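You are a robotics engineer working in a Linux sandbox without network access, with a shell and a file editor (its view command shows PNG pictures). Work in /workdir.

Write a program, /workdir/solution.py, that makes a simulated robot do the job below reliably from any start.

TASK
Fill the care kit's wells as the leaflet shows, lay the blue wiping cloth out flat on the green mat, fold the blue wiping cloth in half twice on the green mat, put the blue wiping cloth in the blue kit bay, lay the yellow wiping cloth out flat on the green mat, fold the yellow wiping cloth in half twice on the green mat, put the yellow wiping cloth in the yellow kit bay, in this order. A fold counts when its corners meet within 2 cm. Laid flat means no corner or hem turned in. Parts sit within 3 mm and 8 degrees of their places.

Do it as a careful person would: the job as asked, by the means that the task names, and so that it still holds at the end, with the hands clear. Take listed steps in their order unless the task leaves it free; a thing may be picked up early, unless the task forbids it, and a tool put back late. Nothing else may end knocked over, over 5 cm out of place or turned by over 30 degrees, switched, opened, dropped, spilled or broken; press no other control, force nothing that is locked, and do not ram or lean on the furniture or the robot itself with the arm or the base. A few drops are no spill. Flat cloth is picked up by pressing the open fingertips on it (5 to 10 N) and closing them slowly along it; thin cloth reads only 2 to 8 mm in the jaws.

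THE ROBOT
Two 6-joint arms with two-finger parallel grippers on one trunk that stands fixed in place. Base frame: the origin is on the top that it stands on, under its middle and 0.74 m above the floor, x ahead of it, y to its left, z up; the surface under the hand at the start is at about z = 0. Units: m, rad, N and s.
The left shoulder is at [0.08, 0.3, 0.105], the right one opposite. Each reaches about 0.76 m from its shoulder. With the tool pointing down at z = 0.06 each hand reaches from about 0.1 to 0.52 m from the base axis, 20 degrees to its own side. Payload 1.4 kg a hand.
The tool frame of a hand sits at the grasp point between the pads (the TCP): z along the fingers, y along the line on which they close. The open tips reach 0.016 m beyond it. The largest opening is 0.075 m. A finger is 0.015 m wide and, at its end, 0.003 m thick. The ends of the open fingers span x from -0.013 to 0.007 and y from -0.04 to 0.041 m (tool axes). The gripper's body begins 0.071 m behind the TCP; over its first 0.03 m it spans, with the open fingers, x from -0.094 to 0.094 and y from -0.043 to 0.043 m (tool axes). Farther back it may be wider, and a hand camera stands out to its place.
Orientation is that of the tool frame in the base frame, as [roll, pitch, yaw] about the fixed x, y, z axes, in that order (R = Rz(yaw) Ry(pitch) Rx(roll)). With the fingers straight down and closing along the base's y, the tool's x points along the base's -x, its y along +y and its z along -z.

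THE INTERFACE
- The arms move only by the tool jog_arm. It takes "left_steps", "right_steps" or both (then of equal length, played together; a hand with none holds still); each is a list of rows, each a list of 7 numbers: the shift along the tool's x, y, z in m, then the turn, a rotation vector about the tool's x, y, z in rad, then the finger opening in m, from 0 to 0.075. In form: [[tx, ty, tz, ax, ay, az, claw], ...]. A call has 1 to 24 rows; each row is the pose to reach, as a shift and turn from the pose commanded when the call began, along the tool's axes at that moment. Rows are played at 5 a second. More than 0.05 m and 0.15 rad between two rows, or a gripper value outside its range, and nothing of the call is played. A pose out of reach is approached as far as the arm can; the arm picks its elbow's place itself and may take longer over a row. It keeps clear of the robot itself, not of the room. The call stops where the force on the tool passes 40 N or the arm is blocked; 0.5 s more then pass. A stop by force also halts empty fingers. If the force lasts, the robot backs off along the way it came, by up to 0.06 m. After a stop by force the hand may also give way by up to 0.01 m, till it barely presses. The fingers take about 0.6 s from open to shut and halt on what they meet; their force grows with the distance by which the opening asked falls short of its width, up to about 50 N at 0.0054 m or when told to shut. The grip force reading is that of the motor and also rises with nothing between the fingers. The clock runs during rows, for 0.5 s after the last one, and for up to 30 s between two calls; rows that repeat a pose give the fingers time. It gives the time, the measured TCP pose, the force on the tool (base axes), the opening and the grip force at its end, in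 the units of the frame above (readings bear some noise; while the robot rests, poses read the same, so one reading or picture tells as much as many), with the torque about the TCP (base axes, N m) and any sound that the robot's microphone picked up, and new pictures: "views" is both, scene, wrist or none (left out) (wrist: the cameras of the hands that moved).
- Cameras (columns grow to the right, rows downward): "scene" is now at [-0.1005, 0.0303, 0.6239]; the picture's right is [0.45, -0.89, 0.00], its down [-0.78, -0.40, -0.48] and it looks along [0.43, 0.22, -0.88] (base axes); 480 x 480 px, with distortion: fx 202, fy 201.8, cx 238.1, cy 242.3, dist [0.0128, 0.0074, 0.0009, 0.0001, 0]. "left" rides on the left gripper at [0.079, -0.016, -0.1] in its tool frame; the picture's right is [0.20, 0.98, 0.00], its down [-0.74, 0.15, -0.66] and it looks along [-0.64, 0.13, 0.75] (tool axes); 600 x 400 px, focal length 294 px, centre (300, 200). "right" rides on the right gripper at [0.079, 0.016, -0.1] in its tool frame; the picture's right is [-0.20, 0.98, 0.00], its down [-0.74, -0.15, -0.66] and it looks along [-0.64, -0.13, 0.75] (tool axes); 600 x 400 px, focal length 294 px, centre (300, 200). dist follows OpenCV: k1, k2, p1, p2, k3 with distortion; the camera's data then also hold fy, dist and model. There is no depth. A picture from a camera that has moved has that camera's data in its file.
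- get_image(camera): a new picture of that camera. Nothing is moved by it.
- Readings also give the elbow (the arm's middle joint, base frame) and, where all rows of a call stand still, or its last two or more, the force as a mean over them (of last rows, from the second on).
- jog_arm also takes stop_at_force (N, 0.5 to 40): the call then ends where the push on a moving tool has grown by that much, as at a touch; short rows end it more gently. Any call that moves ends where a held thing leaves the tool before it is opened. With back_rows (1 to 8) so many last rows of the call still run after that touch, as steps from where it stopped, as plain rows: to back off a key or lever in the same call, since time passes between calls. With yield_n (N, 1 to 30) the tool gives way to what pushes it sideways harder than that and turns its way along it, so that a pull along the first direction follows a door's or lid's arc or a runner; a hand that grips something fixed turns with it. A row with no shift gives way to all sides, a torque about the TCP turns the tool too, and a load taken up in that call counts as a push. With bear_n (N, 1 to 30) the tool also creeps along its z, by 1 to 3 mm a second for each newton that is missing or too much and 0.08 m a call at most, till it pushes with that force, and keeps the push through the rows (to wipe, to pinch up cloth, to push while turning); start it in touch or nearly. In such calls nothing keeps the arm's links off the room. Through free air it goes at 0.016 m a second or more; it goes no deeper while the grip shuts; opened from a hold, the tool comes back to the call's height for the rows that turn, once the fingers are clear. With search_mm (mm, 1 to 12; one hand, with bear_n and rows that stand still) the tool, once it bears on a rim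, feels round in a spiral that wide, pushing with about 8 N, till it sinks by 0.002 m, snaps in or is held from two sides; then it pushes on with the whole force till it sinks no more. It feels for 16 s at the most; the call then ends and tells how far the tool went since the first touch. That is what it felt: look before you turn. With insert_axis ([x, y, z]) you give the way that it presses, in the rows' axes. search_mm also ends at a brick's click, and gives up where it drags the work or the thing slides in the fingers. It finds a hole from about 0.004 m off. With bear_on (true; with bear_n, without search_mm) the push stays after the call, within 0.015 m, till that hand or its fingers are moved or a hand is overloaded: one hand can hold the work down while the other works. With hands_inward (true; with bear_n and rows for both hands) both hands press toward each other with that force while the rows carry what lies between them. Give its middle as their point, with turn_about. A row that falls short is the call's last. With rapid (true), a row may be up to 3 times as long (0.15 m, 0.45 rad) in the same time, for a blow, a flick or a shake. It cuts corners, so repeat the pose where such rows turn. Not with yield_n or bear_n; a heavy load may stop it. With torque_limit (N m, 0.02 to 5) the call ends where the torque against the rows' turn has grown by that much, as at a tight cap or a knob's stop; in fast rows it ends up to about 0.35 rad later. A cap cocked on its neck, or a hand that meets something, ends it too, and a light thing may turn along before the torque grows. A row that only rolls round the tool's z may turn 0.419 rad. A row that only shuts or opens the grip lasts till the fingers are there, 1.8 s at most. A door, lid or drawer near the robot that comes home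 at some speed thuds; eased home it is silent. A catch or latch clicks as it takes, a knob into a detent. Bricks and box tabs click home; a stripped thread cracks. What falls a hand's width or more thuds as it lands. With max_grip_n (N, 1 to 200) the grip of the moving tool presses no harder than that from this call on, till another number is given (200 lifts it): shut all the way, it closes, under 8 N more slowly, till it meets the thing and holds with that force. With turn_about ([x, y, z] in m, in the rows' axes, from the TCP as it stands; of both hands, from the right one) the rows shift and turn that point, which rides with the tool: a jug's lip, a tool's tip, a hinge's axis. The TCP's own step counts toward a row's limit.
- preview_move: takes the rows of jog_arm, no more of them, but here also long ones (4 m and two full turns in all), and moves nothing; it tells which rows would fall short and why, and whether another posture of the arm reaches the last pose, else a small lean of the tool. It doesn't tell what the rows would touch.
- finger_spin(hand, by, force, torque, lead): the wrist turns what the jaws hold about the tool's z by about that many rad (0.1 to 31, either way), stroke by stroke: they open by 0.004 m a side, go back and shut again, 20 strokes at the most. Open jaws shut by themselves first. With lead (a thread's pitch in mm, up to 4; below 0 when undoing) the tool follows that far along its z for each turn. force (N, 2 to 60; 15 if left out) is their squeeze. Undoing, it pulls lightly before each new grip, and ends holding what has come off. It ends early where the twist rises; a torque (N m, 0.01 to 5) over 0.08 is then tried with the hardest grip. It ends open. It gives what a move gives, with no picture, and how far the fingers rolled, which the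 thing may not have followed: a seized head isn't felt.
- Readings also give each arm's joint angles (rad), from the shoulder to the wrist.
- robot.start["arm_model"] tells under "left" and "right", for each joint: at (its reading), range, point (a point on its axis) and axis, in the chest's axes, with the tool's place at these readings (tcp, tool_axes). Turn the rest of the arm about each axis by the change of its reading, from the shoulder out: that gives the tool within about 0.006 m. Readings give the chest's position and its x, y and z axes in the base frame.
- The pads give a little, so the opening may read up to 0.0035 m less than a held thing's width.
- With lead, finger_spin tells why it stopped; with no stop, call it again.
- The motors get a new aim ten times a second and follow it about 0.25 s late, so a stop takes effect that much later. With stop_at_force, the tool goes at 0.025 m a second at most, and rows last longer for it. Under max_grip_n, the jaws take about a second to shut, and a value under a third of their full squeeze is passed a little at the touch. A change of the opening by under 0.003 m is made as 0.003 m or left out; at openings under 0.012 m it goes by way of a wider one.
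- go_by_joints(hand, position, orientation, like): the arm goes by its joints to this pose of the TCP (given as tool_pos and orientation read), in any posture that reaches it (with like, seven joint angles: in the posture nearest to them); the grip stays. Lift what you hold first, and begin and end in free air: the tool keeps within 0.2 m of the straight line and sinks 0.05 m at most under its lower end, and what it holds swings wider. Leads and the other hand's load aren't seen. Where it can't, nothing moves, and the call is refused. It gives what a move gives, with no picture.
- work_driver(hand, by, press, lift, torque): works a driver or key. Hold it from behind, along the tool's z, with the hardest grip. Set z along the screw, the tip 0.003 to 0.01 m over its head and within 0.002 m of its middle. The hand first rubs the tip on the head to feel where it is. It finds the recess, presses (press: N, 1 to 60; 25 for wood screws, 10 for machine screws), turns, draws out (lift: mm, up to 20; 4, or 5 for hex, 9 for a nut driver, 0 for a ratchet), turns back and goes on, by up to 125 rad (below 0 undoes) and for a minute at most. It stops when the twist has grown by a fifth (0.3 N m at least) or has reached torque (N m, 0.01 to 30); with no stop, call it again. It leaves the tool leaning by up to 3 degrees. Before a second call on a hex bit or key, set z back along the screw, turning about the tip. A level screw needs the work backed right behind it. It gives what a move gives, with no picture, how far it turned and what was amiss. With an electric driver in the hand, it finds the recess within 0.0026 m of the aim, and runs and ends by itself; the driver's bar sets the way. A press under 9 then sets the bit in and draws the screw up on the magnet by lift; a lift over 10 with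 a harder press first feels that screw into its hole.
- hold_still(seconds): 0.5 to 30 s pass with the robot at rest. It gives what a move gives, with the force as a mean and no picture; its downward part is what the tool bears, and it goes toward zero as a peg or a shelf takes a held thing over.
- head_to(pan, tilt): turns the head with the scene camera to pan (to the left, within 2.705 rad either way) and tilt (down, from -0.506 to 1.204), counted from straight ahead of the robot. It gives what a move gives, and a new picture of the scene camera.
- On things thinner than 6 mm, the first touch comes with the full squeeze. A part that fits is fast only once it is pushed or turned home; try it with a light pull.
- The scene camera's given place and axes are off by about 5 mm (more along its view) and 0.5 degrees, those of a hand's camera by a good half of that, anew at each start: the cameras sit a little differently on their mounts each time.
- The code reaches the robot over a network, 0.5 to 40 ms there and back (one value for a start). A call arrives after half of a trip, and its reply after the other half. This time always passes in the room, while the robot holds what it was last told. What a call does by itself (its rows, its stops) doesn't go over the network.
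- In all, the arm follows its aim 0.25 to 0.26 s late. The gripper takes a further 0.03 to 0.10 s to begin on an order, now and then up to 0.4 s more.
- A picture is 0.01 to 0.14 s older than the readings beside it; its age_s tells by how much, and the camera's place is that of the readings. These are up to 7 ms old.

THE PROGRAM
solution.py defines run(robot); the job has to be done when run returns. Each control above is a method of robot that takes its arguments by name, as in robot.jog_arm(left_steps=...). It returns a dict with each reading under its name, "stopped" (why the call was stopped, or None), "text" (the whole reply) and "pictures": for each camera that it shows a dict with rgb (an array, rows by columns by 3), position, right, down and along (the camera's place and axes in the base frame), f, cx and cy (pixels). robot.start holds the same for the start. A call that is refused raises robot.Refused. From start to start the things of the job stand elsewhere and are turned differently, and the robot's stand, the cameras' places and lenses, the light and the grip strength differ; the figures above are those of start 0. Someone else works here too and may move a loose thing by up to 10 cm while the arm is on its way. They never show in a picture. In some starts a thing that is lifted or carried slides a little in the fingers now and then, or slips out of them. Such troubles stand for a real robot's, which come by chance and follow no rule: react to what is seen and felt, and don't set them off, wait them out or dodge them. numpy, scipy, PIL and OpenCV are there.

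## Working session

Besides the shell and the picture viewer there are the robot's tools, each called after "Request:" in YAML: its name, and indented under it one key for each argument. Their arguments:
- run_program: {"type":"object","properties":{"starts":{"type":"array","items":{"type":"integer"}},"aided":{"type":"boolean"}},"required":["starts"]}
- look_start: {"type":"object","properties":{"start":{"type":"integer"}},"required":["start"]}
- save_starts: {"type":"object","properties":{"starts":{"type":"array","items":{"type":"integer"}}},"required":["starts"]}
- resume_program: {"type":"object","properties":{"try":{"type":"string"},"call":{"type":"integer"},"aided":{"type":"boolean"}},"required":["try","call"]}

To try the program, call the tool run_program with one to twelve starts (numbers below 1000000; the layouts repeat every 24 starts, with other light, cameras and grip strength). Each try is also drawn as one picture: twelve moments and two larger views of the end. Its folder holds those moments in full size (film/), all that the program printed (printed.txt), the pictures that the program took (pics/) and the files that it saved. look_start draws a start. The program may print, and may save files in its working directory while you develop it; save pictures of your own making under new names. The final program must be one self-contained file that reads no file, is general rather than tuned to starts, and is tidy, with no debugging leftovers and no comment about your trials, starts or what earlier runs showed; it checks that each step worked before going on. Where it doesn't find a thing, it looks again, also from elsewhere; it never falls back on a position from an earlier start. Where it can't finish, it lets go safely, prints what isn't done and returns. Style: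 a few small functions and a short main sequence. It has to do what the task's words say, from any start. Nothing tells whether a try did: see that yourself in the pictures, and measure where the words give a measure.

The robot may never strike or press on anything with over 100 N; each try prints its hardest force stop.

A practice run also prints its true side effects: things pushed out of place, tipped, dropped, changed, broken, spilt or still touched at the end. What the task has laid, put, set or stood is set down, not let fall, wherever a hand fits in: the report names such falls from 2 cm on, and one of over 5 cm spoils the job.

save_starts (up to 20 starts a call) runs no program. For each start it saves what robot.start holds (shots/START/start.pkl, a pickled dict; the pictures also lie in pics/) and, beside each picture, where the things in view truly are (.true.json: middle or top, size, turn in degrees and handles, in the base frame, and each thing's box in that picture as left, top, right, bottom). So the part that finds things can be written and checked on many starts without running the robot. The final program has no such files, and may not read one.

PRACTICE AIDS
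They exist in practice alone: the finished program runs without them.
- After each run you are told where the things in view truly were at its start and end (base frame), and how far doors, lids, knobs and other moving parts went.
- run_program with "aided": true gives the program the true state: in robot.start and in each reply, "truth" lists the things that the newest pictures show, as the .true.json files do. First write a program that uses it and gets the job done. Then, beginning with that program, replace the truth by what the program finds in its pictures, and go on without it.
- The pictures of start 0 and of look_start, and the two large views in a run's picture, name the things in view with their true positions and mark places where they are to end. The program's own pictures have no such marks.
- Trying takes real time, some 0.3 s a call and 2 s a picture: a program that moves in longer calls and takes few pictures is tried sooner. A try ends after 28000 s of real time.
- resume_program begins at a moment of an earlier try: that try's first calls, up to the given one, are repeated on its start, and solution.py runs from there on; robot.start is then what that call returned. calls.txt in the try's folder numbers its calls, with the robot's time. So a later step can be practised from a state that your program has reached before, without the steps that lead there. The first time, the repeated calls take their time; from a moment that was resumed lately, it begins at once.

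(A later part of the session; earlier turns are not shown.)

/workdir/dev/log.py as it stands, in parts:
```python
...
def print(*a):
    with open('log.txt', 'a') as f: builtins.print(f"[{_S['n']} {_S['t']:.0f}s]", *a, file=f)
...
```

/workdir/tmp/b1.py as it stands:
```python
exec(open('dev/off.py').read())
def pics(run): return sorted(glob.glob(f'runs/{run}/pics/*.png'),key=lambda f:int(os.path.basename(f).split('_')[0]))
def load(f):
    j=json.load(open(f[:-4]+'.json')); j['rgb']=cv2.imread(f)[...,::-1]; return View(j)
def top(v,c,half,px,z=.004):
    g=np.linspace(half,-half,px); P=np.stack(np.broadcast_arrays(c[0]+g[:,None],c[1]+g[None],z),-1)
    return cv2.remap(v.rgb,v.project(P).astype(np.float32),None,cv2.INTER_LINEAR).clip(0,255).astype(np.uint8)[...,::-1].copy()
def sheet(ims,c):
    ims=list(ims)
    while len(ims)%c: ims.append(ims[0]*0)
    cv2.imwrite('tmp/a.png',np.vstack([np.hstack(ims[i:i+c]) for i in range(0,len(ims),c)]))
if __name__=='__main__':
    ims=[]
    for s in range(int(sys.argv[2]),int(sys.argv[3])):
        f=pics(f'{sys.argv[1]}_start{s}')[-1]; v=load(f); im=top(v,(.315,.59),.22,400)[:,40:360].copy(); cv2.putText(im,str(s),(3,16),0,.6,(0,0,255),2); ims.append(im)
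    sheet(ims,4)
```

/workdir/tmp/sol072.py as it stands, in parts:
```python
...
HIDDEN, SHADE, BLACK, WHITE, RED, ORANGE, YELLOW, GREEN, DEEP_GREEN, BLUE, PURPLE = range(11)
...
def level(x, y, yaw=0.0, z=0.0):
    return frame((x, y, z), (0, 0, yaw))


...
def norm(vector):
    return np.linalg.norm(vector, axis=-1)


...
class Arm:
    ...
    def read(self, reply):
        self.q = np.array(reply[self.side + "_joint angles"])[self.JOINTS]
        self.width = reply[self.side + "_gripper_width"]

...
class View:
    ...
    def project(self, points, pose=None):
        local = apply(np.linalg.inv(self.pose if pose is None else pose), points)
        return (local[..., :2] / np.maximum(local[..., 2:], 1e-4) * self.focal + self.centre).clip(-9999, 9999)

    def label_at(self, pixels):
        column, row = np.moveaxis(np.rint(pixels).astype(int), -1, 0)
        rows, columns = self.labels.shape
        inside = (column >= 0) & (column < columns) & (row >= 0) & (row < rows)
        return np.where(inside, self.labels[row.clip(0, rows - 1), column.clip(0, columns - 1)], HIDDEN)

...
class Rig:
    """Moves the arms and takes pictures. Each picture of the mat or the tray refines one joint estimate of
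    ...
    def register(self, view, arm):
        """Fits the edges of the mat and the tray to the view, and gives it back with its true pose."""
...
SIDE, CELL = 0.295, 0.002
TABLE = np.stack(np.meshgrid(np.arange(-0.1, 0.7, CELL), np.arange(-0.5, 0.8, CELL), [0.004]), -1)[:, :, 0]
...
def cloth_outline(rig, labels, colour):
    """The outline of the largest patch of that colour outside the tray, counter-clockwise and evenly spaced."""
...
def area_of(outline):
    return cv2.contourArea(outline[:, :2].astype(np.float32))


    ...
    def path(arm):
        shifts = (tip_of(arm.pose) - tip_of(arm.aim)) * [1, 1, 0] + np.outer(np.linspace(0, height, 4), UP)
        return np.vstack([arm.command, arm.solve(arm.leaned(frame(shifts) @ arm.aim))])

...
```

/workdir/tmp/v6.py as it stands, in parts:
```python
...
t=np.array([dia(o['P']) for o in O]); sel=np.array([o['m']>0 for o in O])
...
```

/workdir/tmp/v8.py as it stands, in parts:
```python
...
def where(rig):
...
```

View /workdir/tmp/a.png

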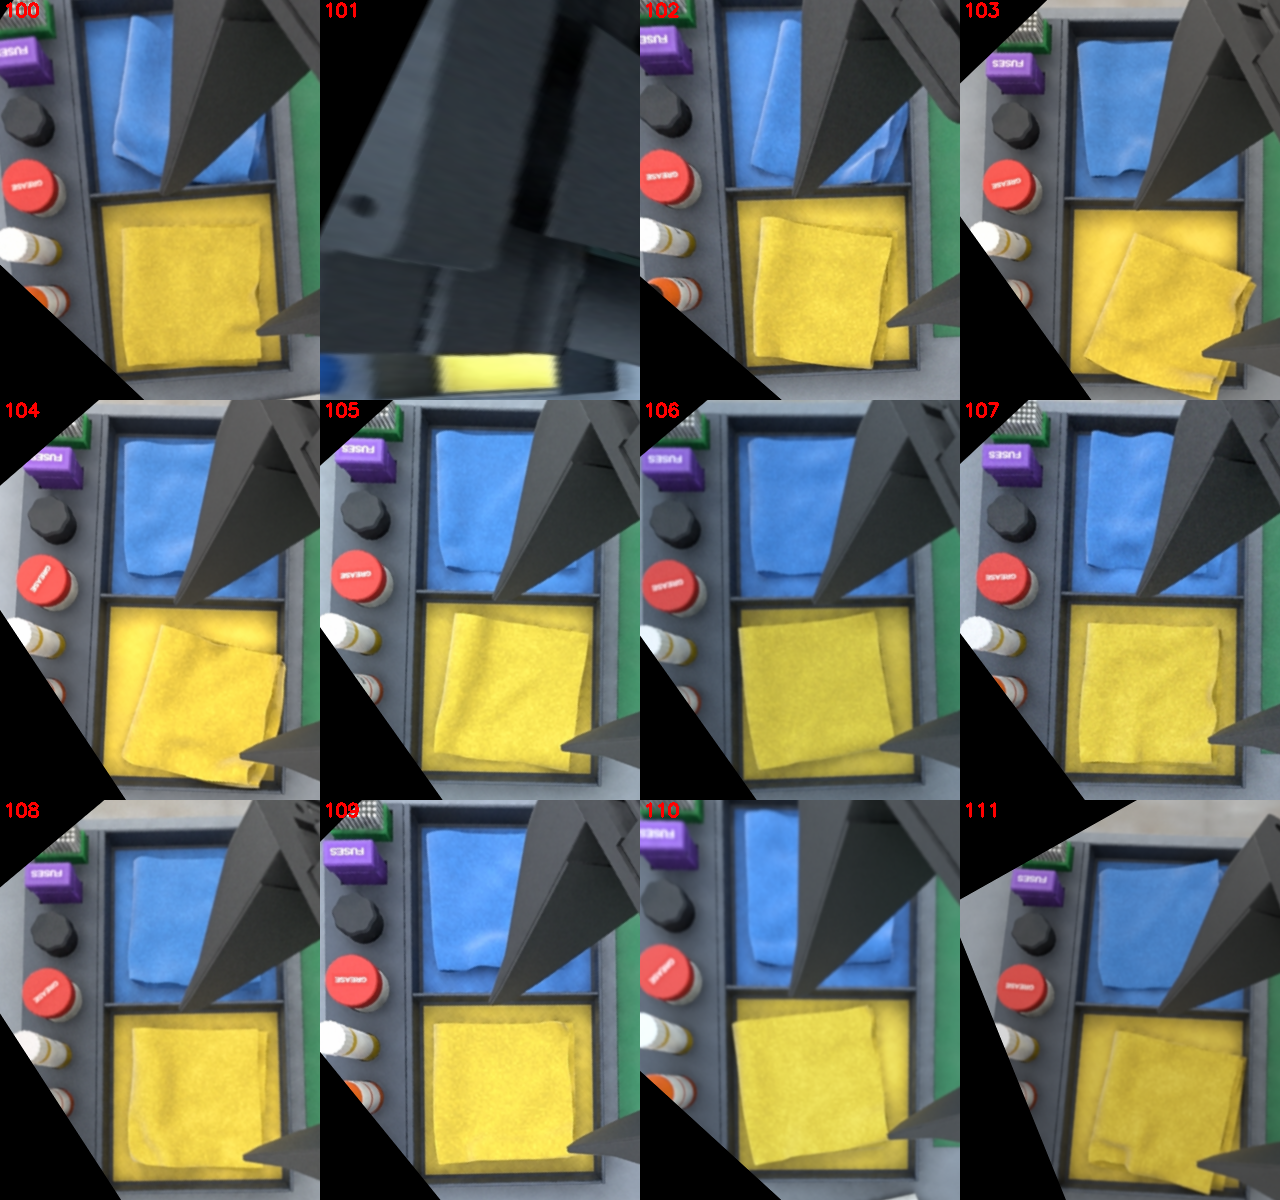

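```bash
cd /workdir; cat > tmp/b2.py <<'EOF'
__name__='x'
exec(open('tmp/b1.py').read())
from concurrent.futures import ProcessPoolExecutor
def reg(f):
    v=load(f); v.labels[v.labels==BLACK]=BLACK
    r=Rig.__new__(Rig); r.state=np.zeros(78); r.state[Rig.MAT]=.335,.25,0; r.state[Rig.TRAY]=.315,.555,0
    s=np.full(78,1e-5); s[Rig.SCENE]=[.008]*3+[.05]*3; r.doubt=np.diag(s**2); r.left=None
    return r.register(v,None)
def kinds(run):
    F=[f for f in pics(run) if 'scene' not in f]; N=[int(os.path.basename(f).split('_')[0]) for f in F]; P=[np.array(json.load(open(f[:-4]+'.json'))['position']) for f in F]
    out=[]; first=None
    for i,f in enumerate(F):
        if i and N[i]-N[i-1]==2 and norm(P[i]-P[i-1])<.004 and P[i][2]>.3: out.append(('O',N[i],f)); first=first or N[i]
        elif first and 'left' in f and .19<P[i][2]<.29: out.append(('C',N[i],f))
        elif first and 'left' in f and P[i][1]>.49 and .27<P[i][2]<.38: out.append(('T',N[i],f))
    return out
EOF
cat > tmp/b3.py <<'EOF'
exec(open('tmp/b2.py').read())
run=sys.argv[1]; out=[]
for k,n,f in kinds(run):
    v=reg(f); out.append((k,n,f,v.pose))
pickle.dump(out,open(f'tmp/k_{run}.pkl','wb')); print(run,''.join(o[0] for o in out))
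EOF
time (for s in $(seq 100 111); do OMP_NUM_THREADS=1 python3 tmp/b3.py 072_start$s & done; wait); nproc
cat > tmp/b4.py <<'EOF'
exec(open('tmp/b2.py').read())
K=pickle.load(open(f'tmp/k_{sys.argv[1]}.pkl','rb')); a,b=map(int,sys.argv[2:4]); ims=[]
for k,n,f,p in K:
    if k=='O' and a<=n<=b:
        v=load(f); v.pose=p; im=top(v,(.335,.23),.23,150); cv2.putText(im,str(n),(2,12),0,.45,(0,0,255),1); ims.append(im)
sheet(ims,11)
EOF
python3 tmp/b4.py 072_start101 0 9999
```

```text
072_start105 OOCCOOOOOOOOOCCCCCCOOCCCOTTOOCCOOOOOOOOCCCCCOCCCOTT
072_start109 OOOOOOOOOOOOOOOOOOOOOOOOCCCCCOOCCCOTTOOOOOOOOOOOOOCCCCCOOOCCCOTT
072_start100 OOOOOCCCCOCCOOCCCCOOCCCCOTTOOOOOOOOOOOOOOCCCCCCOOCCCOTT
072_start108 OOCCOOOOOOOOCCOOCCCCCOOCCCOTTOOOOOOOOCCCCCOOOCCCCCOTT
072_start102 OOOOOOOOOOOOOOOOOOOOOTOOOOCCOCCOCCCCOCCCOTTOOOOOOOOOOOOOOOOOCCCCCCCOOOCCCCCOTT
072_start106 OOOOOOOOOOOOOOOOOOOOOOOCCCCCCCOOCCCCCOTTOOOOOOOOOOOOOOCCCCCCOOOOCCCOTT
072_start111 OOCCOCCOOOOOOCCCCCCOOCCCCOTTOOCCOOCCOCCCCCOOCCCCOOOOCCOOOOOCCCCCOOCCCOOOCCOOOOCCOOCCCCCOOOCCCOTT
072_start110 OOOOOOOOOOCCCCOOCCCCOOOOOOOCCOOOOOCCCCCOCCCCOTTOOOOOOOOOOOOCCCCOOCCCCOOOOOOOOOOOOOOOOOCCCCCOOOCCCOTT
072_start103 OOCCOOOOOCCOOOOOOOOOOOOOOOOOOOOOOOOOOOCCCCCCOOOCCCCOTTOOOOOOOOOOOOOOOOCCCCCCOOOCCCCCOOOOOOOOOOOOOOOOOOOOOOOOOOOOOOCCCCCOOCCCCOTT
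072_start107 OOOOOOOOOOOOOOOCCOOOOOCCCCOOCCCCOOOOOCCCCOOCCCOOOOOOOOOOOOOOOCCCCCCOOCCCCOOOOOOOOCCCCCOOCCCOTTOOOOOOOOCCCCCOOCCCCOOOOOOOOCCCCCCOOCCCOTT
072_start104 OOCCOOOOOOCCCCCCCOOOOOOOOOOOOCCCCCCCOOOOOOOOOOOOOOOOOOOCCCCCCOOCCCCCOTTOOOOOOOOOOOOOOOOOOOOOCCCCCOOCCCOOOOOOCCCCOOOOCCCCCOOCCCOTT
072_start101 OOOOOOOOOOCCOCCOCCOCCOCCOOOOOOCCOCCOCCOOCCCCCCOOOCCCCCOTTOOOOOOCCOCCOOCCCCCCOOOCCCCOOOOCCOCCOCCCCCOOCCCCOOOCCOOOCCOOCCCCCCOOOCCCCOOOOCCOCCOCCOOOOOCCOCCOCCCCCCCOOOCCCCOOOOCCOOOOOCCOOOOOCCOCCOOOCCCCCOOCCCCOOOOCCCCOOOCCOOCCCCCCOOOCCCCOOOOOCCOCCOOOOCCOOCCOOCCOOOOO
2
real	0m34.881s
user	1m1.177s
sys	0m3.334s
```

View /workdir/tmp/a.png

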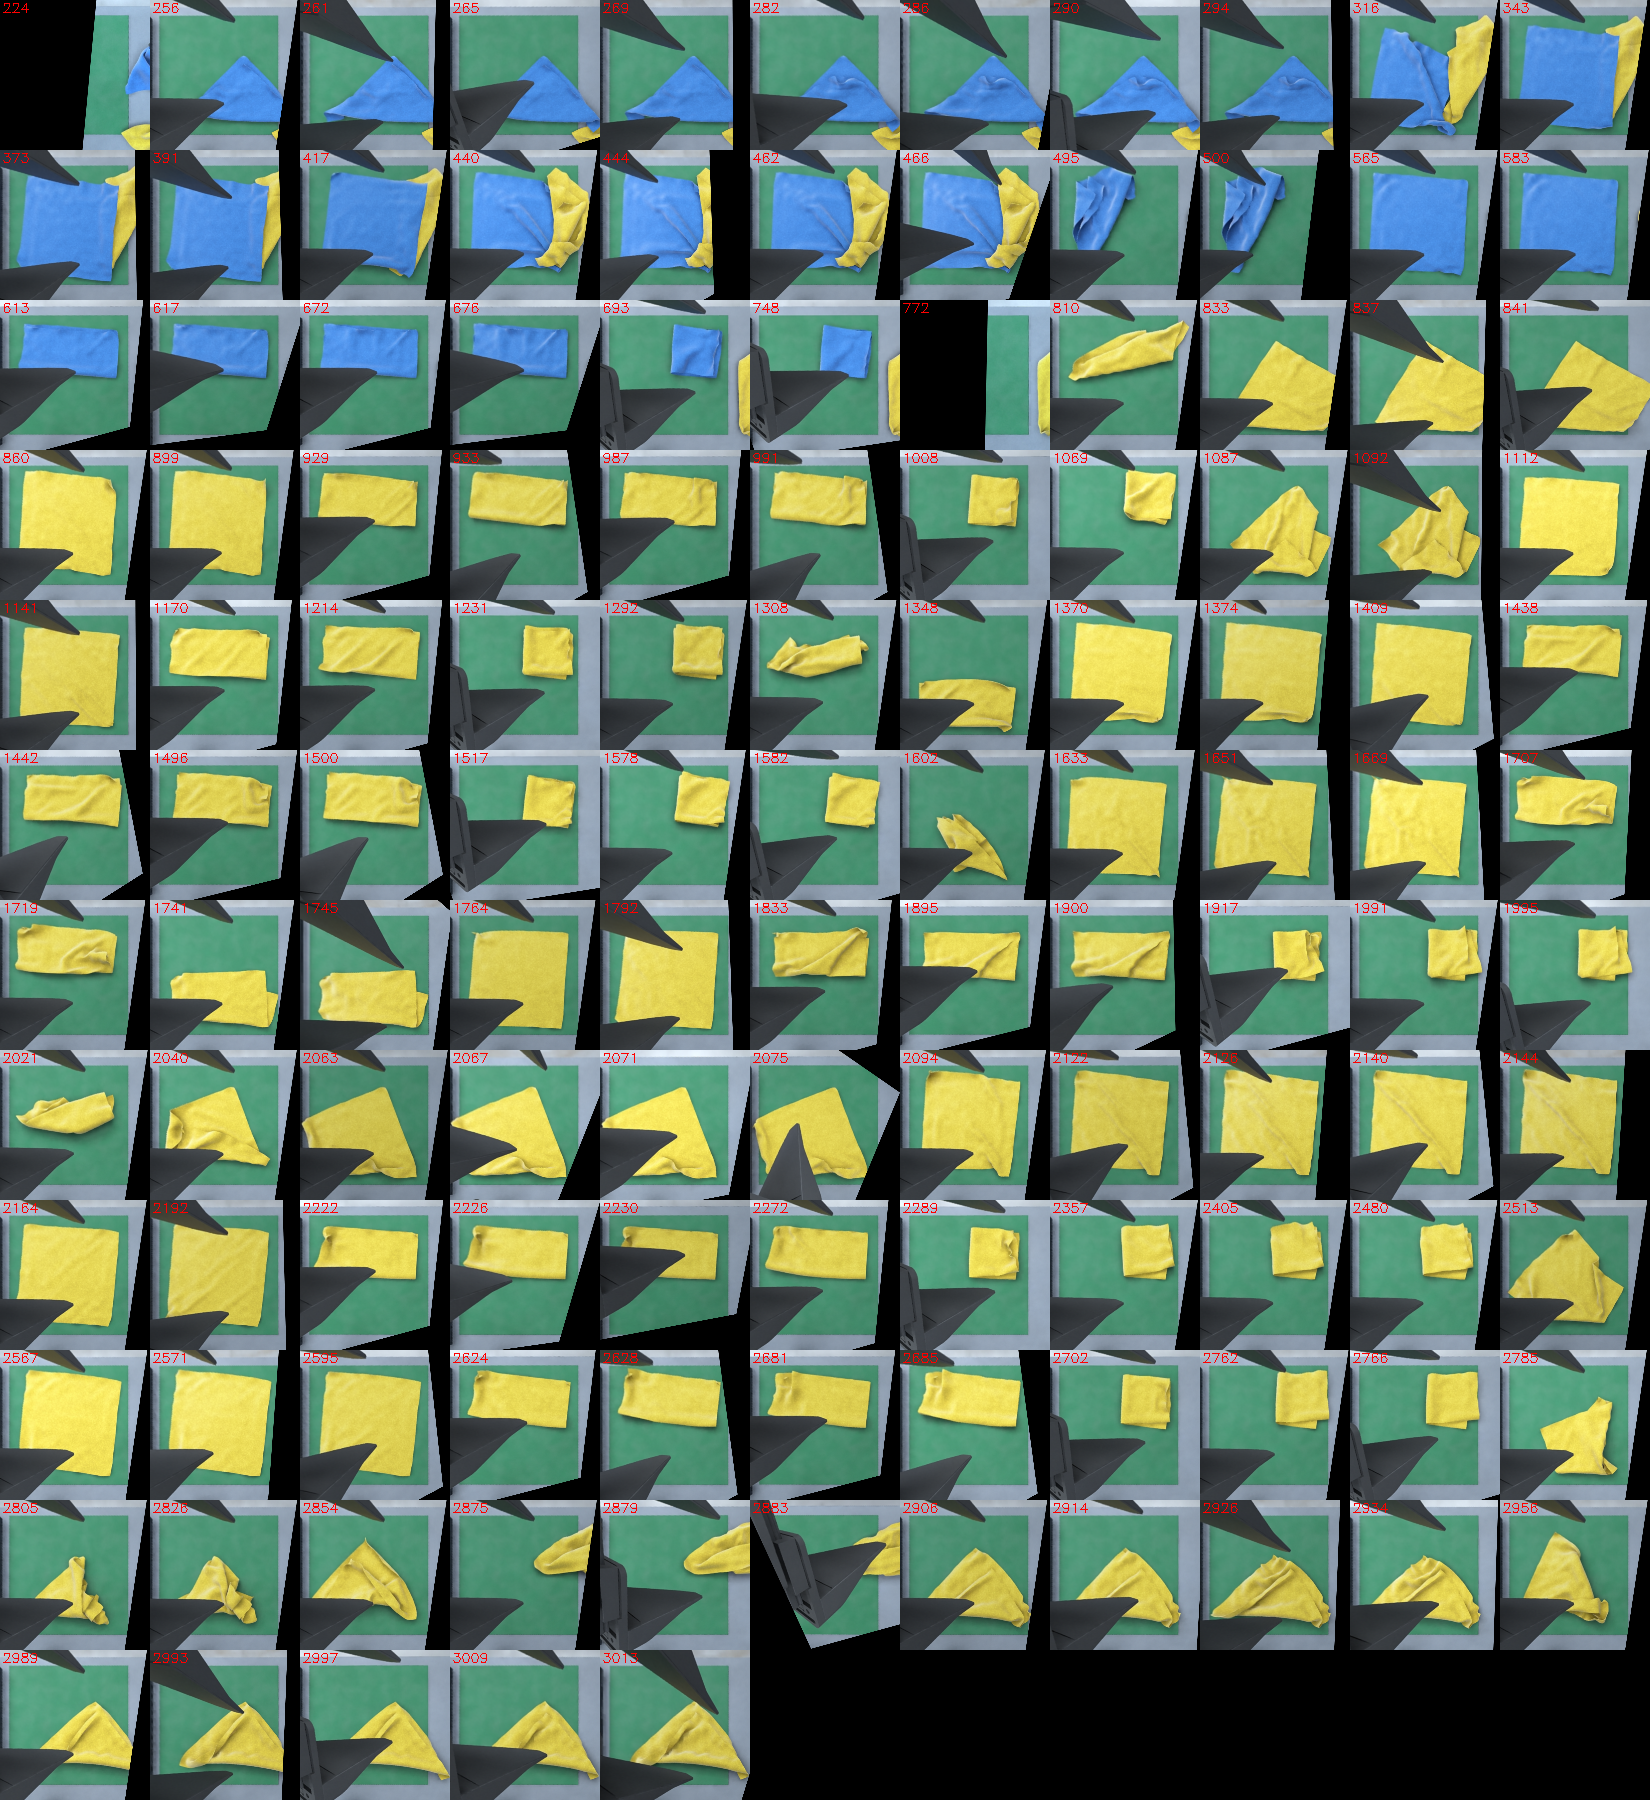

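```bash
cd /workdir; cat > tmp/b5.py <<'EOF'
exec(open('tmp/b2.py').read())
class G: mat=level(.335,.25); tray=level(.315,.555)
SEQ=[]
for s in range(100,112):
    K=pickle.load(open(f'tmp/k_072_start{s}.pkl','rb')); colour=BLUE
    # merge low overlook pairs
    L=[]
    for i,(k,n,f,p) in enumerate(K):
        if k=='C' and L and L[-1][0]=='C' and n-L[-1][1]==2 and norm(p[:3,3]-L[-1][3][:3,3])<.03: L[-1]=('O',n,f,p)
        else: L.append((k,n,f,p))
    for i,(k,n,f,p) in enumerate(L):
        if k=='T' and L[i-1][0]=='T': colour=YELLOW
        if k=='O' and i+1<len(L) and L[i+1][0]=='C':
            v=load(f); v.pose=p; o=cloth_outline(G,v.label_at(v.project(TABLE)),colour)
            if o is None or area_of(o)>.34*SIDE**2: continue
            j=i+1
            while L[j][0]=='C': j+=1
            m=j
            while m<len(L) and L[m][0]=='O' and L[m][1]<L[j][1]+10: m+=1
            SEQ.append((s,colour,L[m][0]=='T',L[i:j],L[m-1]))
pickle.dump(SEQ,open('tmp/b5.pkl','wb'))
print([(s,c,ok,len(l)-1) for s,c,ok,l,_ in SEQ])
EOF
python3 tmp/b5.py; cat > tmp/b6.py <<'EOF'
exec(open('tmp/b2.py').read())
SEQ=pickle.load(open('tmp/b5.pkl','rb')); ims=[]
def boost(im):
    med=np.median(im[60:110,60:110],(0,1)); return ((im-med)*1.7+med).clip(0,255).astype(np.uint8)
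for s,c,ok,l,_ in SEQ:
    if ok or len(l)!=5: continue
    for k,n,f,p in l[1:]:
        v=load(f); v.pose=p; im=boost(top(v,(.42,.15),.105,210)); cv2.putText(im,f'{s}@{n}',(2,12),0,.45,(0,0,255),1); ims.append(im)
sheet(ims,8)
EOF
python3 tmp/b6.py
```

```text
[(100, 9, True, 4), (100, 6, True, 3), (101, 9, True, 5), (101, 6, False, 4), (101, 6, False, 4), (101, 6, False, 4), (101, 6, False, 4), (101, 6, False, 5), (101, 6, False, 4), (101, 6, False, 4), (102, 9, True, 3), (102, 6, True, 5), (103, 9, True, 4), (103, 6, False, 5), (103, 6, True, 4), (104, 9, True, 5), (104, 6, False, 3), (104, 6, True, 3), (105, 9, True, 3), (106, 9, True, 5), (106, 6, True, 3), (107, 9, False, 4), (107, 9, False, 3), (107, 9, False, 4), (107, 9, True, 3), (107, 6, False, 4), (107, 6, True, 3), (108, 9, True, 3), (108, 6, True, 5), (109, 9, True, 3), (109, 6, True, 3), (110, 9, False, 4), (110, 6, False, 4), (110, 6, True, 3), (111, 9, True, 4), (111, 6, False, 4), (111, 6, False, 3), (111, 6, True, 3)]
```

View /workdir/tmp/a.png

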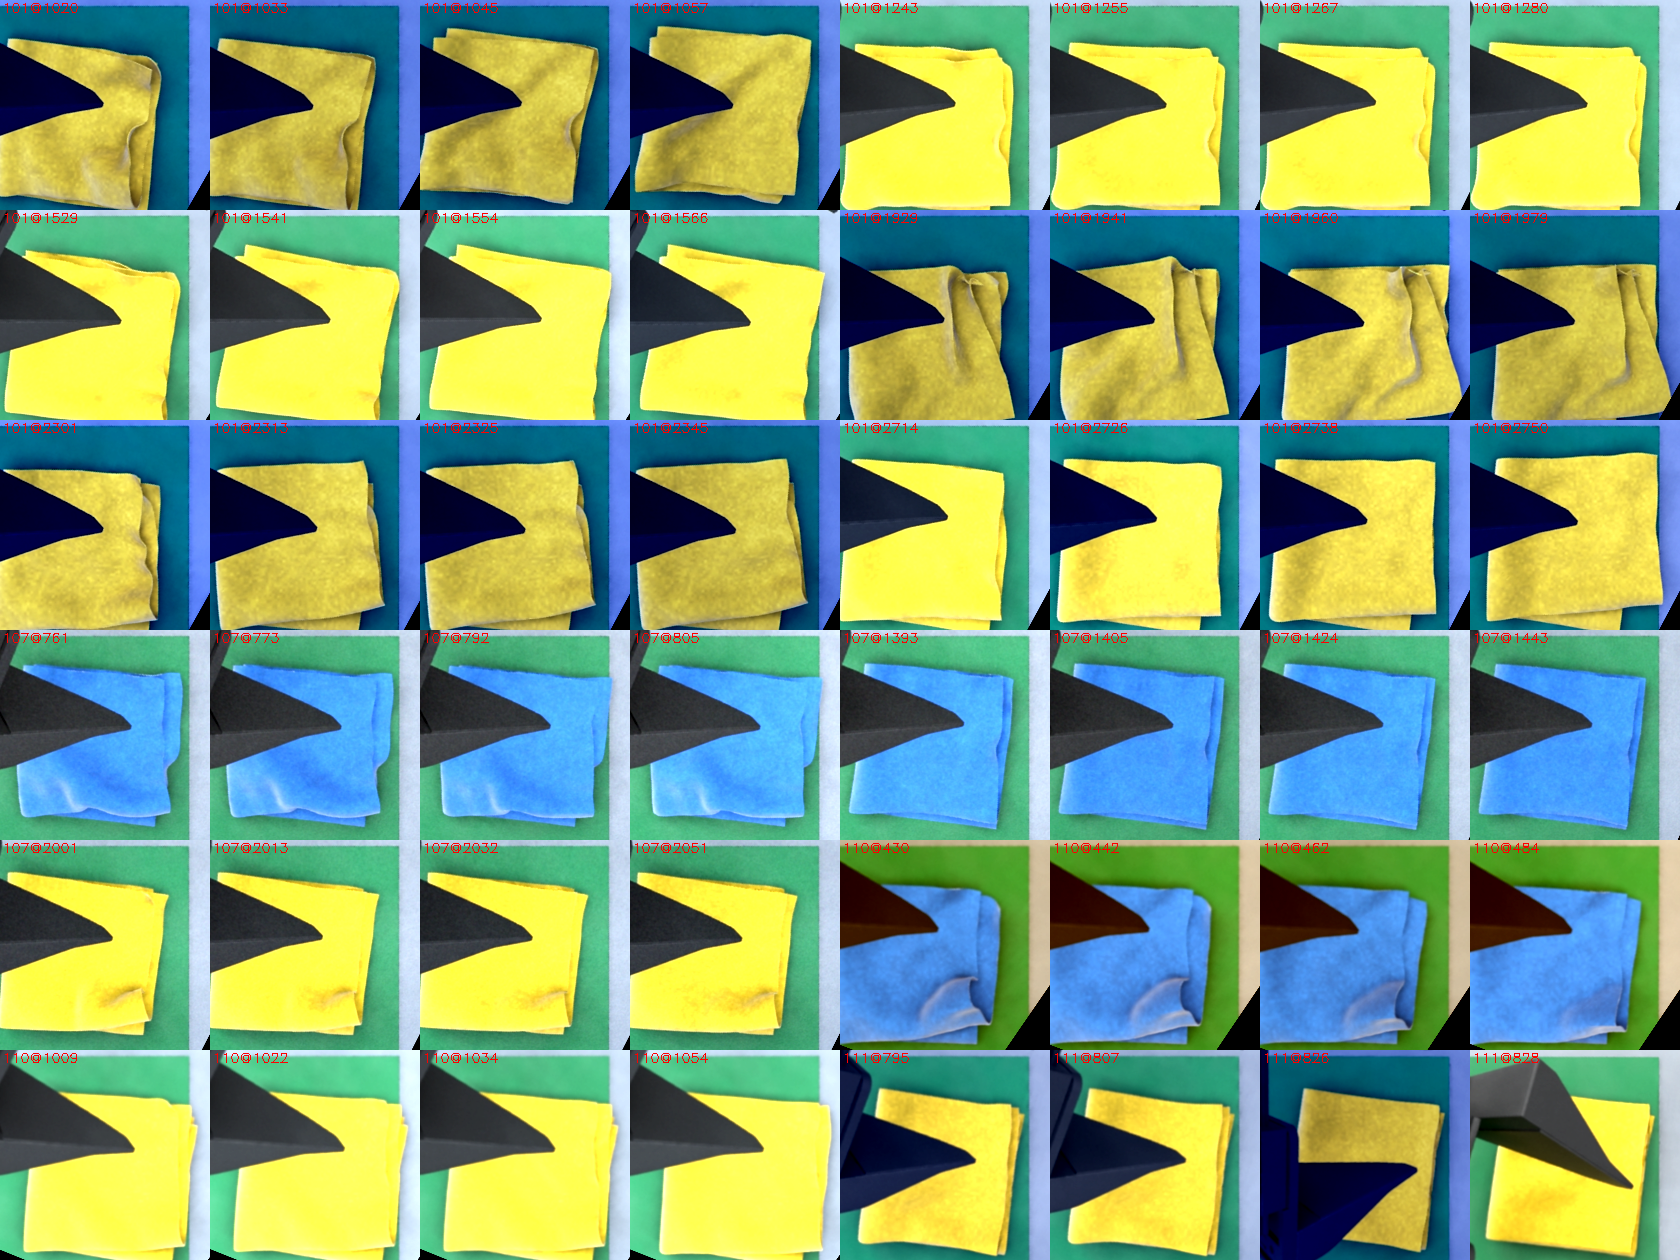

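```bash
cd /workdir; python3 tmp/v6.py | head -14; cat > tmp/b7.py <<'EOF'
import re,glob,numpy as np
T=lambda l: np.array(eval(re.search(r'(\[\[.*?\]\])',l.split('] ',1)[1]).group(1)),float)
for f in sorted(glob.glob('runs/07[01]_start*/log.txt')+glob.glob('runs/069_start*/log.txt')):
    L=open(f).read().split('\n')
    for i,l in enumerate(L):
        if '] CLOTH' in l: colour=int(l.split()[-1])
        if '] BAY' in l:
            try: c=T(next(x for x in L[i:] if '] bay' in x))
            except StopIteration: continue
            box=T(next(x for x in L[i::-1] if 'SIGHT' in x)); box=box[np.argsort((np.arctan2(*(box-box.mean(0))[:,::-1].T)-np.pi/2)%(2*np.pi))]
            p=next(x for x in L[i:] if 'PINCH' in x); rel=next(x for x in L[i:] if 'release at' in x); at=T(rel)[0]; d=at[:2]-c.mean(0)[:2]; e=box[0]-box[2]
            print(f[5:16],'B' if colour==9 else 'Y',box[0],'h0',round(np.degrees(np.arctan2(e[1],e[0]))),'yaw',re.search(r"'yaw', (-?\d+)",p).group(1),'w',rel.split('[')[-1][:-1],'end',round(np.degrees(np.arctan2(d[1],d[0]))),round(np.hypot(*d)),'z',c[:,2].max(),at)
EOF
python3 tmp/b7.py; cat > tmp/b8.py <<'EOF'
exec(open('tmp/b2.py').read())
class G: mat=level(.335,.25); tray=level(.315,.555)
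H={100:(120,130),101:(124,),102:(120,129),103:(142,114),104:(138,121),105:(139,130),106:(138,142),107:(136,133),108:(132,133),109:(139,135),110:(137,141),111:(140,125)}
ims=[]
for s in range(100,112):
    K=pickle.load(open(f'tmp/k_072_start{s}.pkl','rb')); m=0
    for i,(k,n,f,p) in enumerate(K):
        if k=='T' and K[i-1][0]=='T':
            _,n0,f0,p0=K[i-2]; v=load(f0); v.pose=p0; a=top(v,(.41,.17),.11,170); v=load(f); v.pose=p; b=top(v,((.412,.218)[m],.555),.11,170)
            im=np.hstack([a,b]); cv2.putText(im,f'{s} {H[s][m]}',(2,14),0,.5,(0,0,255),2); ims.append((H[s][m],im)); m+=1
sheet([i for _,i in sorted(ims,key=lambda t:t[0])],4)
EOF
python3 tmp/b8.py
```

```text
old bias 0.5 sd 4.1 corr 0.67 [(13, 29, 2), (15, 47, 3), (16, 55, 4), (17, 60, 6), (18, 67, 7), (19, 76, 11)] good 75 of 103
old0 bias 0.5 sd 4.0 corr 0.67 [(13, 30, 2), (15, 48, 3), (16, 55, 4), (17, 60, 6), (18, 67, 7), (19, 76, 11)] good 75 of 103
tips0.2 bias -1.7 sd 4.4 corr 0.64 [(13, 18, 1), (15, 32, 2), (16, 41, 4), (17, 46, 5), (18, 50, 5), (19, 56, 8)] good 75 of 103
tips0.2 nolow bias -0.2 sd 5.6 corr 0.53 [(13, 30, 4), (15, 44, 8), (16, 51, 8), (17, 55, 8), (18, 59, 8), (19, 65, 10)] good 75 of 103
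tips0.2 +lost bias -2.1 sd 4.3 corr 0.66 [(13, 13, 1), (15, 28, 1), (16, 34, 2), (17, 41, 3), (18, 49, 5), (19, 52, 6)] good 75 of 103
tips0.2 +rim bias -1.7 sd 4.4 corr 0.65 [(13, 18, 1), (15, 32, 2), (16, 41, 4), (17, 46, 5), (18, 50, 5), (19, 56, 8)] good 75 of 103
tips0.3 bias -0.5 sd 3.9 corr 0.71 [(13, 24, 1), (15, 36, 2), (16, 45, 4), (17, 51, 5), (18, 58, 7), (19, 66, 11)] good 75 of 103
tips0.3 nolow bias 1.6 sd 5.7 corr 0.52 [(13, 41, 6), (15, 52, 10), (16, 59, 10), (17, 63, 10), (18, 70, 12), (19, 77, 15)] good 75 of 103
tips0.3 +lost bias -1.0 sd 3.7 corr 0.73 [(13, 19, 1), (15, 32, 1), (16, 38, 2), (17, 46, 3), (18, 56, 6), (19, 61, 8)] good 75 of 103
tips0.3 +rim bias -0.7 sd 3.8 corr 0.72 [(13, 24, 1), (15, 36, 2), (16, 45, 4), (17, 51, 5), (18, 56, 5), (19, 64, 9)] good 75 of 103
tips0.45 bias 0.2 sd 3.7 corr 0.72 [(13, 27, 1), (15, 41, 2), (16, 50, 6), (17, 58, 8), (18, 64, 9), (19, 71, 12)] good 75 of 103
tips0.45 nolow bias 3.1 sd 5.8 corr 0.48 [(13, 48, 7), (15, 59, 10), (16, 68, 13), (17, 73, 14), (18, 80, 15), (19, 85, 17)] good 75 of 103
tips0.45 +lost bias -0.2 sd 3.7 corr 0.73 [(13, 21, 1), (15, 36, 1), (16, 43, 3), (17, 51, 4), (18, 61, 7), (19, 68, 11)] good 75 of 103
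tips0.45 +rim bias -0.0 sd 3.6 corr 0.74 [(13, 27, 1), (15, 40, 2), (16, 48, 4), (17, 55, 5), (18, 61, 6), (19, 68, 9)] good 75 of 103
069_start36 B [337. 243.] h0 133 yaw 43 w 0.0039 end 143 183 z 22.0 [361. 605.  15.]
069_start40 B [337. 249.] h0 131 yaw 41 w 0.0031 end 123 178 z 30.0 [352. 609.  15.]
069_start40 Y [321. 240.] h0 129 yaw 40 w 0.0024 end 131 184 z 25.0 [158. 609.  20.]
069_start41 B [340. 240.] h0 128 yaw 38 w 0.003 end 138 178 z 17.0 [358. 606.  14.]
069_start41 Y [324. 266.] h0 136 yaw 46 w 0.003 end 135 170 z 25.0 [163. 606.  18.]
069_start42 B [314. 248.] h0 132 yaw 43 w 0.0029 end 140 180 z 16.0 [362. 602.  16.]
069_start42 Y [335. 251.] h0 133 yaw 43 w 0.0047 end 137 181 z 14.0 [162. 602.  13.]
069_start43 B [340. 251.] h0 124 yaw 33 w 0.0027 end 132 177 z 12.0 [347. 611.  16.]
069_start43 Y [312. 256.] h0 135 yaw 45 w 0.0018 end 129 182 z 20.0 [150. 610.  18.]
069_start44 B [329. 249.] h0 126 yaw 36 w 0.003 end 137 178 z 12.0 [347. 614.  18.]
069_start44 Y [335. 260.] h0 132 yaw 42 w 0.002 end 134 184 z 20.0 [150. 613.  19.]
069_start45 B [331. 256.] h0 132 yaw 42 w 0.0031 end 127 180 z 14.0 [346. 610.  17.]
069_start45 Y [322. 237.] h0 130 yaw 40 w 0.0039 end 130 175 z 19.0 [151. 608.  17.]
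069_start5/ B [339. 250.] h0 122 yaw 32 w 0.0027 end 136 177 z 23.0 [355. 610.  17.]
069_start5/ Y [323. 254.] h0 129 yaw 39 w 0.0018 end 132 184 z 16.0 [158. 609.  15.]
070_start37 B [334. 231.] h0 130 yaw 40 w 0.0 end -116 351 z 27.0 [351. 205.  20.]
070_start37 Y [326. 243.] h0 133 yaw 43 w 0.004 end 135 174 z 17.0 [162. 612.  20.]
070_start38 B [322. 235.] h0 133 yaw 43 w 0.0047 end 123 180 z 23.0 [342. 620.  18.]
070_start39 B [352. 226.] h0 129 yaw 39 w 0.0031 end 134 179 z 17.0 [375. 609.  20.]
070_start39 Y [344. 228.] h0 130 yaw 40 w 0.0028 end 126 167 z 19.0 [180. 609.  16.]
070_start46 B [327. 228.] h0 133 yaw 43 w 0.004 end 131 177 z 14.0 [364. 609.  16.]
070_start46 Y [333. 224.] h0 135 yaw 45 w 0.0046 end 134 161 z 18.0 [165. 612.  22.]
070_start47 B [340. 235.] h0 129 yaw 40 w 0.0041 end 132 185 z 16.0 [368. 612.  14.]
070_start48 B [337. 228.] h0 131 yaw 41 w 0.0048 end 140 175 z 19.0 [353. 618.  17.]
070_start48 Y [324. 235.] h0 133 yaw 43 w 0.0044 end 141 181 z 21.0 [159. 613.  18.]
070_start49 B [327. 233.] h0 132 yaw 42 w 0.0037 end 126 174 z 22.0 [350. 615.  14.]
070_start49 Y [318. 251.] h0 134 yaw 44 w 0.0048 end 145 176 z 15.0 [154. 611.  18.]
070_start50 B [326. 225.] h0 132 yaw 42 w 0.0041 end 143 182 z 26.0 [363. 613.  17.]
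070_start50 Y [328. 231.] h0 132 yaw 42 w 0.0021 end 126 176 z 23.0 [164. 612.  18.]
070_start51 B [327. 228.] h0 130 yaw 40 w 0.003 end 136 174 z 23.0 [347. 616.  16.]
070_start51 Y [327. 236.] h0 132 yaw 42 w 0.0027 end 135 187 z 18.0 [153. 614.  19.]
070_start52 B [323. 237.] h0 127 yaw 37 w 0.0037 end 139 173 z 15.0 [358. 617.  15.]
070_start52 Y [328. 226.] h0 130 yaw 40 w 0.0034 end 126 178 z 12.0 [162. 617.  15.]
070_start53 B [338. 242.] h0 130 yaw 40 w 0.0019 end 130 185 z 14.0 [355. 618.  13.]
070_start54 B [316. 232.] h0 129 yaw 39 w 0.0044 end 137 183 z 13.0 [345. 619.  15.]
070_start54 Y [315. 258.] h0 132 yaw 42 w 0.0024 end 129 181 z 21.0 [149. 619.  19.]
071_start56 B [332. 255.] h0 131 yaw 41 w 0.004 end 141 180 z 22.0 [358. 615.  17.]
071_start56 Y [333. 244.] h0 131 yaw 41 w 0.0044 end 146 178 z 12.0 [163. 612.  18.]
071_start57 B [336. 241.] h0 132 yaw 42 w 0.004 end 143 181 z 11.0 [357. 612.  15.]
071_start57 Y [331. 257.] h0 133 yaw 43 w 0.0044 end 145 180 z 19.0 [162. 614.  19.]
071_start58 B [341. 233.] h0 130 yaw 40 w 0.0032 end 140 176 z 16.0 [364. 611.  18.]
071_start58 Y [327. 244.] h0 130 yaw 40 w 0.0029 end 149 171 z 29.0 [168. 612.  18.]
071_start59 B [315. 230.] h0 131 yaw 41 w 0.0042 end 142 179 z 20.0 [358. 612.  15.]
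071_start59 Y [328. 247.] h0 135 yaw 45 w 0.0043 end 137 171 z 26.0 [161. 615.  18.]
071_start60 B [346. 232.] h0 122 yaw 32 w 0.0048 end 145 175 z 28.0 [371. 609.  11.]
071_start62 B [319. 244.] h0 129 yaw 39 w 0.0048 end 141 181 z 18.0 [345. 614.  13.]
071_start62 Y [323. 237.] h0 132 yaw 42 w 0.0027 end 130 175 z 18.0 [152. 611.  21.]
071_start64 B [319. 233.] h0 132 yaw 42 w 0.002 end 132 177 z 15.0 [361. 613.  20.]
071_start64 Y [339. 258.] h0 132 yaw 42 w 0.0043 end 130 174 z 17.0 [163. 614.  20.]
071_start65 B [333. 230.] h0 129 yaw 39 w 0.0 end -119 308 z 21.0 [346. 211.  11.]
071_start65 Y [329. 230.] h0 131 yaw 41 w 0.0032 end 141 177 z 26.0 [165. 613.  20.]
071_start66 B [330. 241.] h0 131 yaw 41 w 0.0046 end 149 177 z 26.0 [355. 614.  15.]
071_start66 Y [339. 224.] h0 137 yaw 47 w 0.0023 end 116 169 z 37.0 [162. 611.  20.]
```

View /workdir/tmp/a.png

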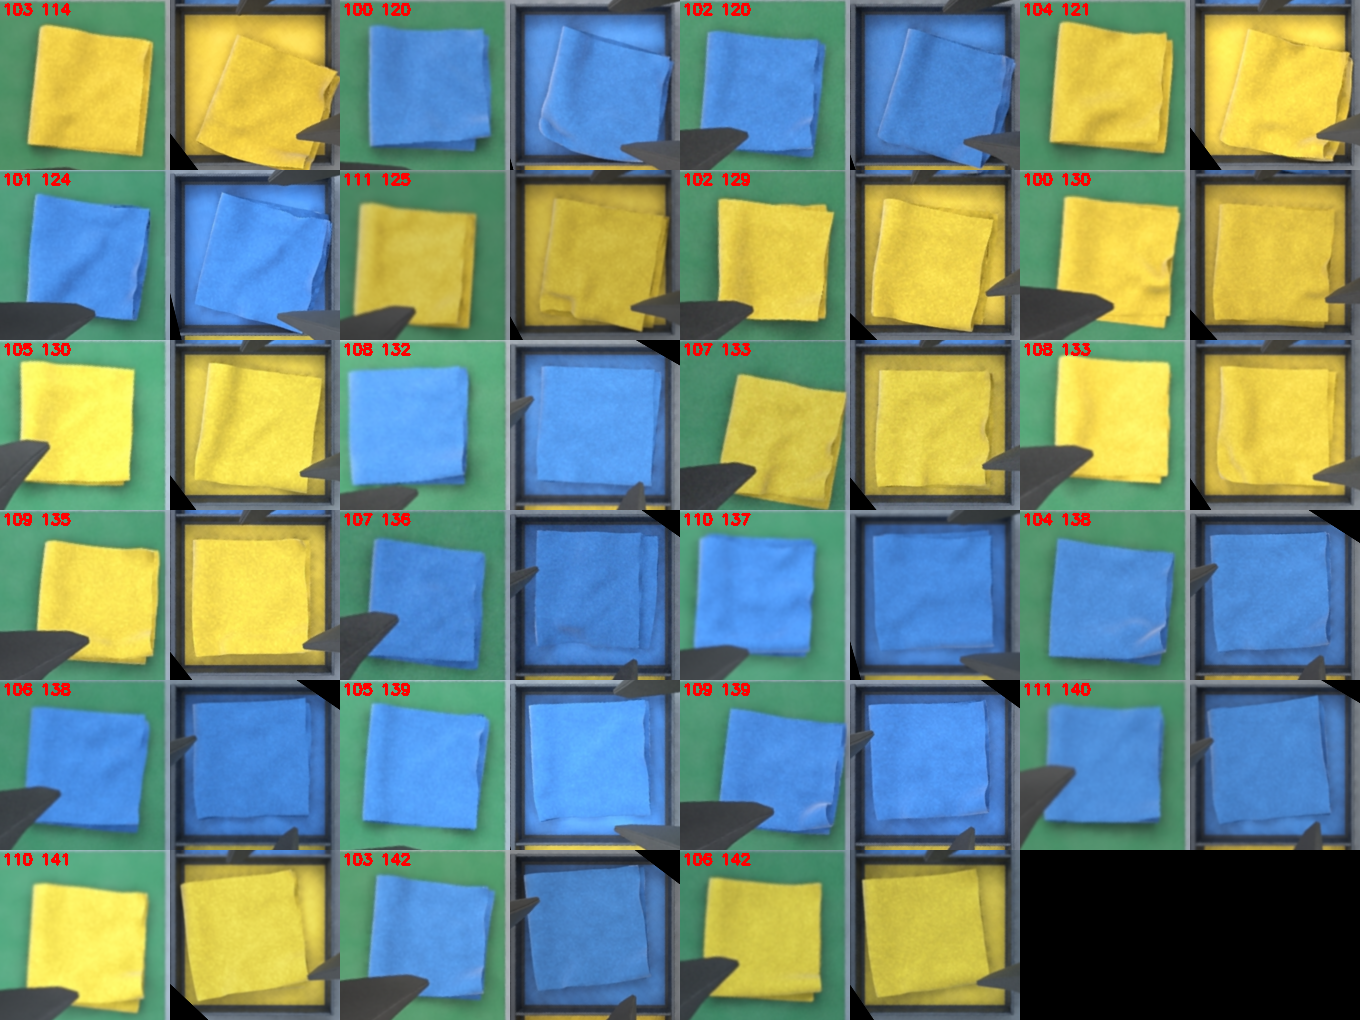

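```bash
cd /workdir; cat > tmp/b9.py <<'EOF'
import re,glob,numpy as np
T=lambda l: np.array(eval(re.search(r'(\[\[.*?\]\])',l.split('] ',1)[1]).group(1)),float)
R=[]
for f in sorted(glob.glob('runs/07[01]_start*/log.txt')+glob.glob('runs/069_start*/log.txt')):
    L=open(f).read().split('\n')
    for i,l in enumerate(L):
        if '] CLOTH' in l: colour=int(l.split()[-1])
        if '] BAY' in l:
            try: c=T(next(x for x in L[i:] if '] bay' in x))
            except StopIteration: continue
            rel=next(x for x in L[i:] if 'release at' in x); at=T(rel)[0]; d=at[:2]-c.mean(0)[:2]
            w0=float(next(x for x in L[i:] if 'widths' in x).split('[')[-1][:-1])*1e3; w=float(rel.split('[')[-1][:-1])*1e3
            if w: R.append((int(f[5:8]),colour==9,w0,w,np.degrees(np.arctan2(d[1],d[0]))))
            else: print('lost',w0)
R=np.array(R,float); np.set_printoptions(precision=2,suppress=True,linewidth=200)
def fit(name,y,*X):
    A=np.c_[R[:,:1]==[69,70,71],np.transpose(X)]; c=np.linalg.lstsq(A,y,rcond=None)[0]; r=y-A@c; s=np.sqrt(r@r/(len(y)-len(c))); print(name,c,'+-',np.sqrt(np.diag(np.linalg.inv(A.T@A)))*s,'sd',round(s,1))
fit('col',R[:,4],R[:,1]); fit('w0',R[:,4],R[:,1],R[:,2]); fit('w',R[:,4],R[:,1],R[:,3]); print(R[R[:,0]==71,2:].T)
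EOF
python3 tmp/b9.py; cat > tmp/b10.py <<'EOF'
import pickle,numpy as np
O=pickle.load(open('tmp/v5.pkl','rb')); norm=lambda v:np.linalg.norm(v,axis=-1)
def dia(P): P=np.array(P)[:,:2]; return norm(P[:,None]-P).max()*1000
t=np.array([dia(o['P']) for o in O]); sel=np.array([o['m']>0 for o in O])
def ev(name,f):
    e=np.array([f(o) for o in O]); d=(t-e)[sel]; print(name,'bias %.1f sd %.1f corr %.2f'%(d.mean(),d.std(),np.corrcoef(t[sel],e[sel])[0,1]),[(th,int((e[sel]<th).sum()),int(((e<th)&(t>19.5))[sel].sum())) for th in (14,15,16,17,18,19,20)]); return e
def base(o,low,rim=True): return dia([*o['tips'][.3],o['top']+.002*o['ways'].sum(0),low]+[o['rim']]*rim)
def clip(o,m,v=.002): w,r=o['ways'],o['rim']; return r+np.clip(w@(o['low']-r),0,np.where(w@(o['top']-r)>v,m,1))@w
for rim in (1,0):
    ev(f'now rim{rim}',lambda o:base(o,o['low'],rim))
    for m in (1,.012,.008,.004): ev(f'clip {m}',lambda o:base(o,clip(o,m),rim))
print()
np.set_printoptions(precision=0,suppress=True,linewidth=200)
E=np.array([np.r_[o['m'],1000*o['ways']@(o['low']-o['P'][o['P'][:,2].argmin()])] for o in O])
for m in range(4): print(m,np.median(E[E[:,0]==m,1:],0),E[E[:,0]==m,1:].std(0))
EOF
python3 tmp/b10.py
```

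```text
lost 3.0
lost 2.7
col [132.32 132.12 138.05   2.29] +- [2.04 1.86 1.96 1.92] sd 6.8
w0 [121.63 120.92 126.09   0.81   3.3 ] +- [3.39 3.43 3.65 1.75 0.89] sd 6.1
w [122.52 119.85 125.3    1.17   3.54] +- [3.4  3.94 4.11 1.76 1.03] sd 6.2
[[  4.     4.6    4.     4.4    3.4    3.     4.3    4.5    4.8    4.9    2.7    2.     4.3    3.4    4.9    2.3 ]
 [  4.     4.4    4.     4.4    3.2    2.9    4.2    4.3    4.8    4.8    2.7    2.     4.3    3.2    4.6    2.3 ]
 [140.74 146.2  143.35 145.23 139.73 149.28 142.25 137.2  144.65 140.66 129.62 131.84 130.41 141.47 148.98 115.54]]
now rim1 bias -2.1 sd 3.6 corr 0.75 [(14, 21, 1), (15, 27, 1), (16, 32, 1), (17, 42, 1), (18, 51, 2), (19, 54, 3), (20, 60, 6)]
clip 1 bias -2.2 sd 3.7 corr 0.75 [(14, 23, 1), (15, 28, 1), (16, 34, 1), (17, 43, 1), (18, 52, 2), (19, 54, 3), (20, 58, 4)]
clip 0.012 bias -0.9 sd 4.1 corr 0.67 [(14, 33, 4), (15, 37, 4), (16, 43, 5), (17, 54, 6), (18, 62, 7), (19, 64, 7), (20, 72, 10)]
clip 0.008 bias -0.4 sd 4.7 corr 0.62 [(14, 34, 4), (15, 39, 6), (16, 44, 6), (17, 54, 6), (18, 62, 7), (19, 64, 7), (20, 72, 10)]
clip 0.004 bias -0.3 sd 4.8 corr 0.62 [(14, 34, 4), (15, 39, 6), (16, 44, 6), (17, 54, 6), (18, 62, 7), (19, 64, 7), (20, 73, 11)]
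now rim0 bias -1.0 sd 3.7 corr 0.73 [(14, 26, 1), (15, 32, 1), (16, 38, 2), (17, 46, 3), (18, 56, 6), (19, 61, 8), (20, 70, 11)]
clip 1 bias -1.0 sd 3.7 corr 0.73 [(14, 27, 1), (15, 33, 1), (16, 40, 3), (17, 46, 3), (18, 57, 6), (19, 60, 7), (20, 69, 10)]
clip 0.012 bias 0.1 sd 4.5 corr 0.63 [(14, 39, 5), (15, 44, 6), (16, 51, 7), (17, 57, 7), (18, 67, 10), (19, 71, 11), (20, 78, 14)]
clip 0.008 bias 0.5 sd 5.1 corr 0.56 [(14, 41, 6), (15, 44, 6), (16, 51, 7), (17, 57, 7), (18, 67, 10), (19, 71, 11), (20, 77, 14)]
clip 0.004 bias 0.6 sd 5.3 corr 0.56 [(14, 41, 6), (15, 44, 6), (16, 51, 7), (17, 57, 7), (18, 67, 10), (19, 71, 11), (20, 77, 14)]

0 [-1.  2.] [4. 4.]
1 [-1.  2.] [5. 5.]
2 [-1.  2.] [5. 7.]
3 [-1.  3.] [6. 7.]
```

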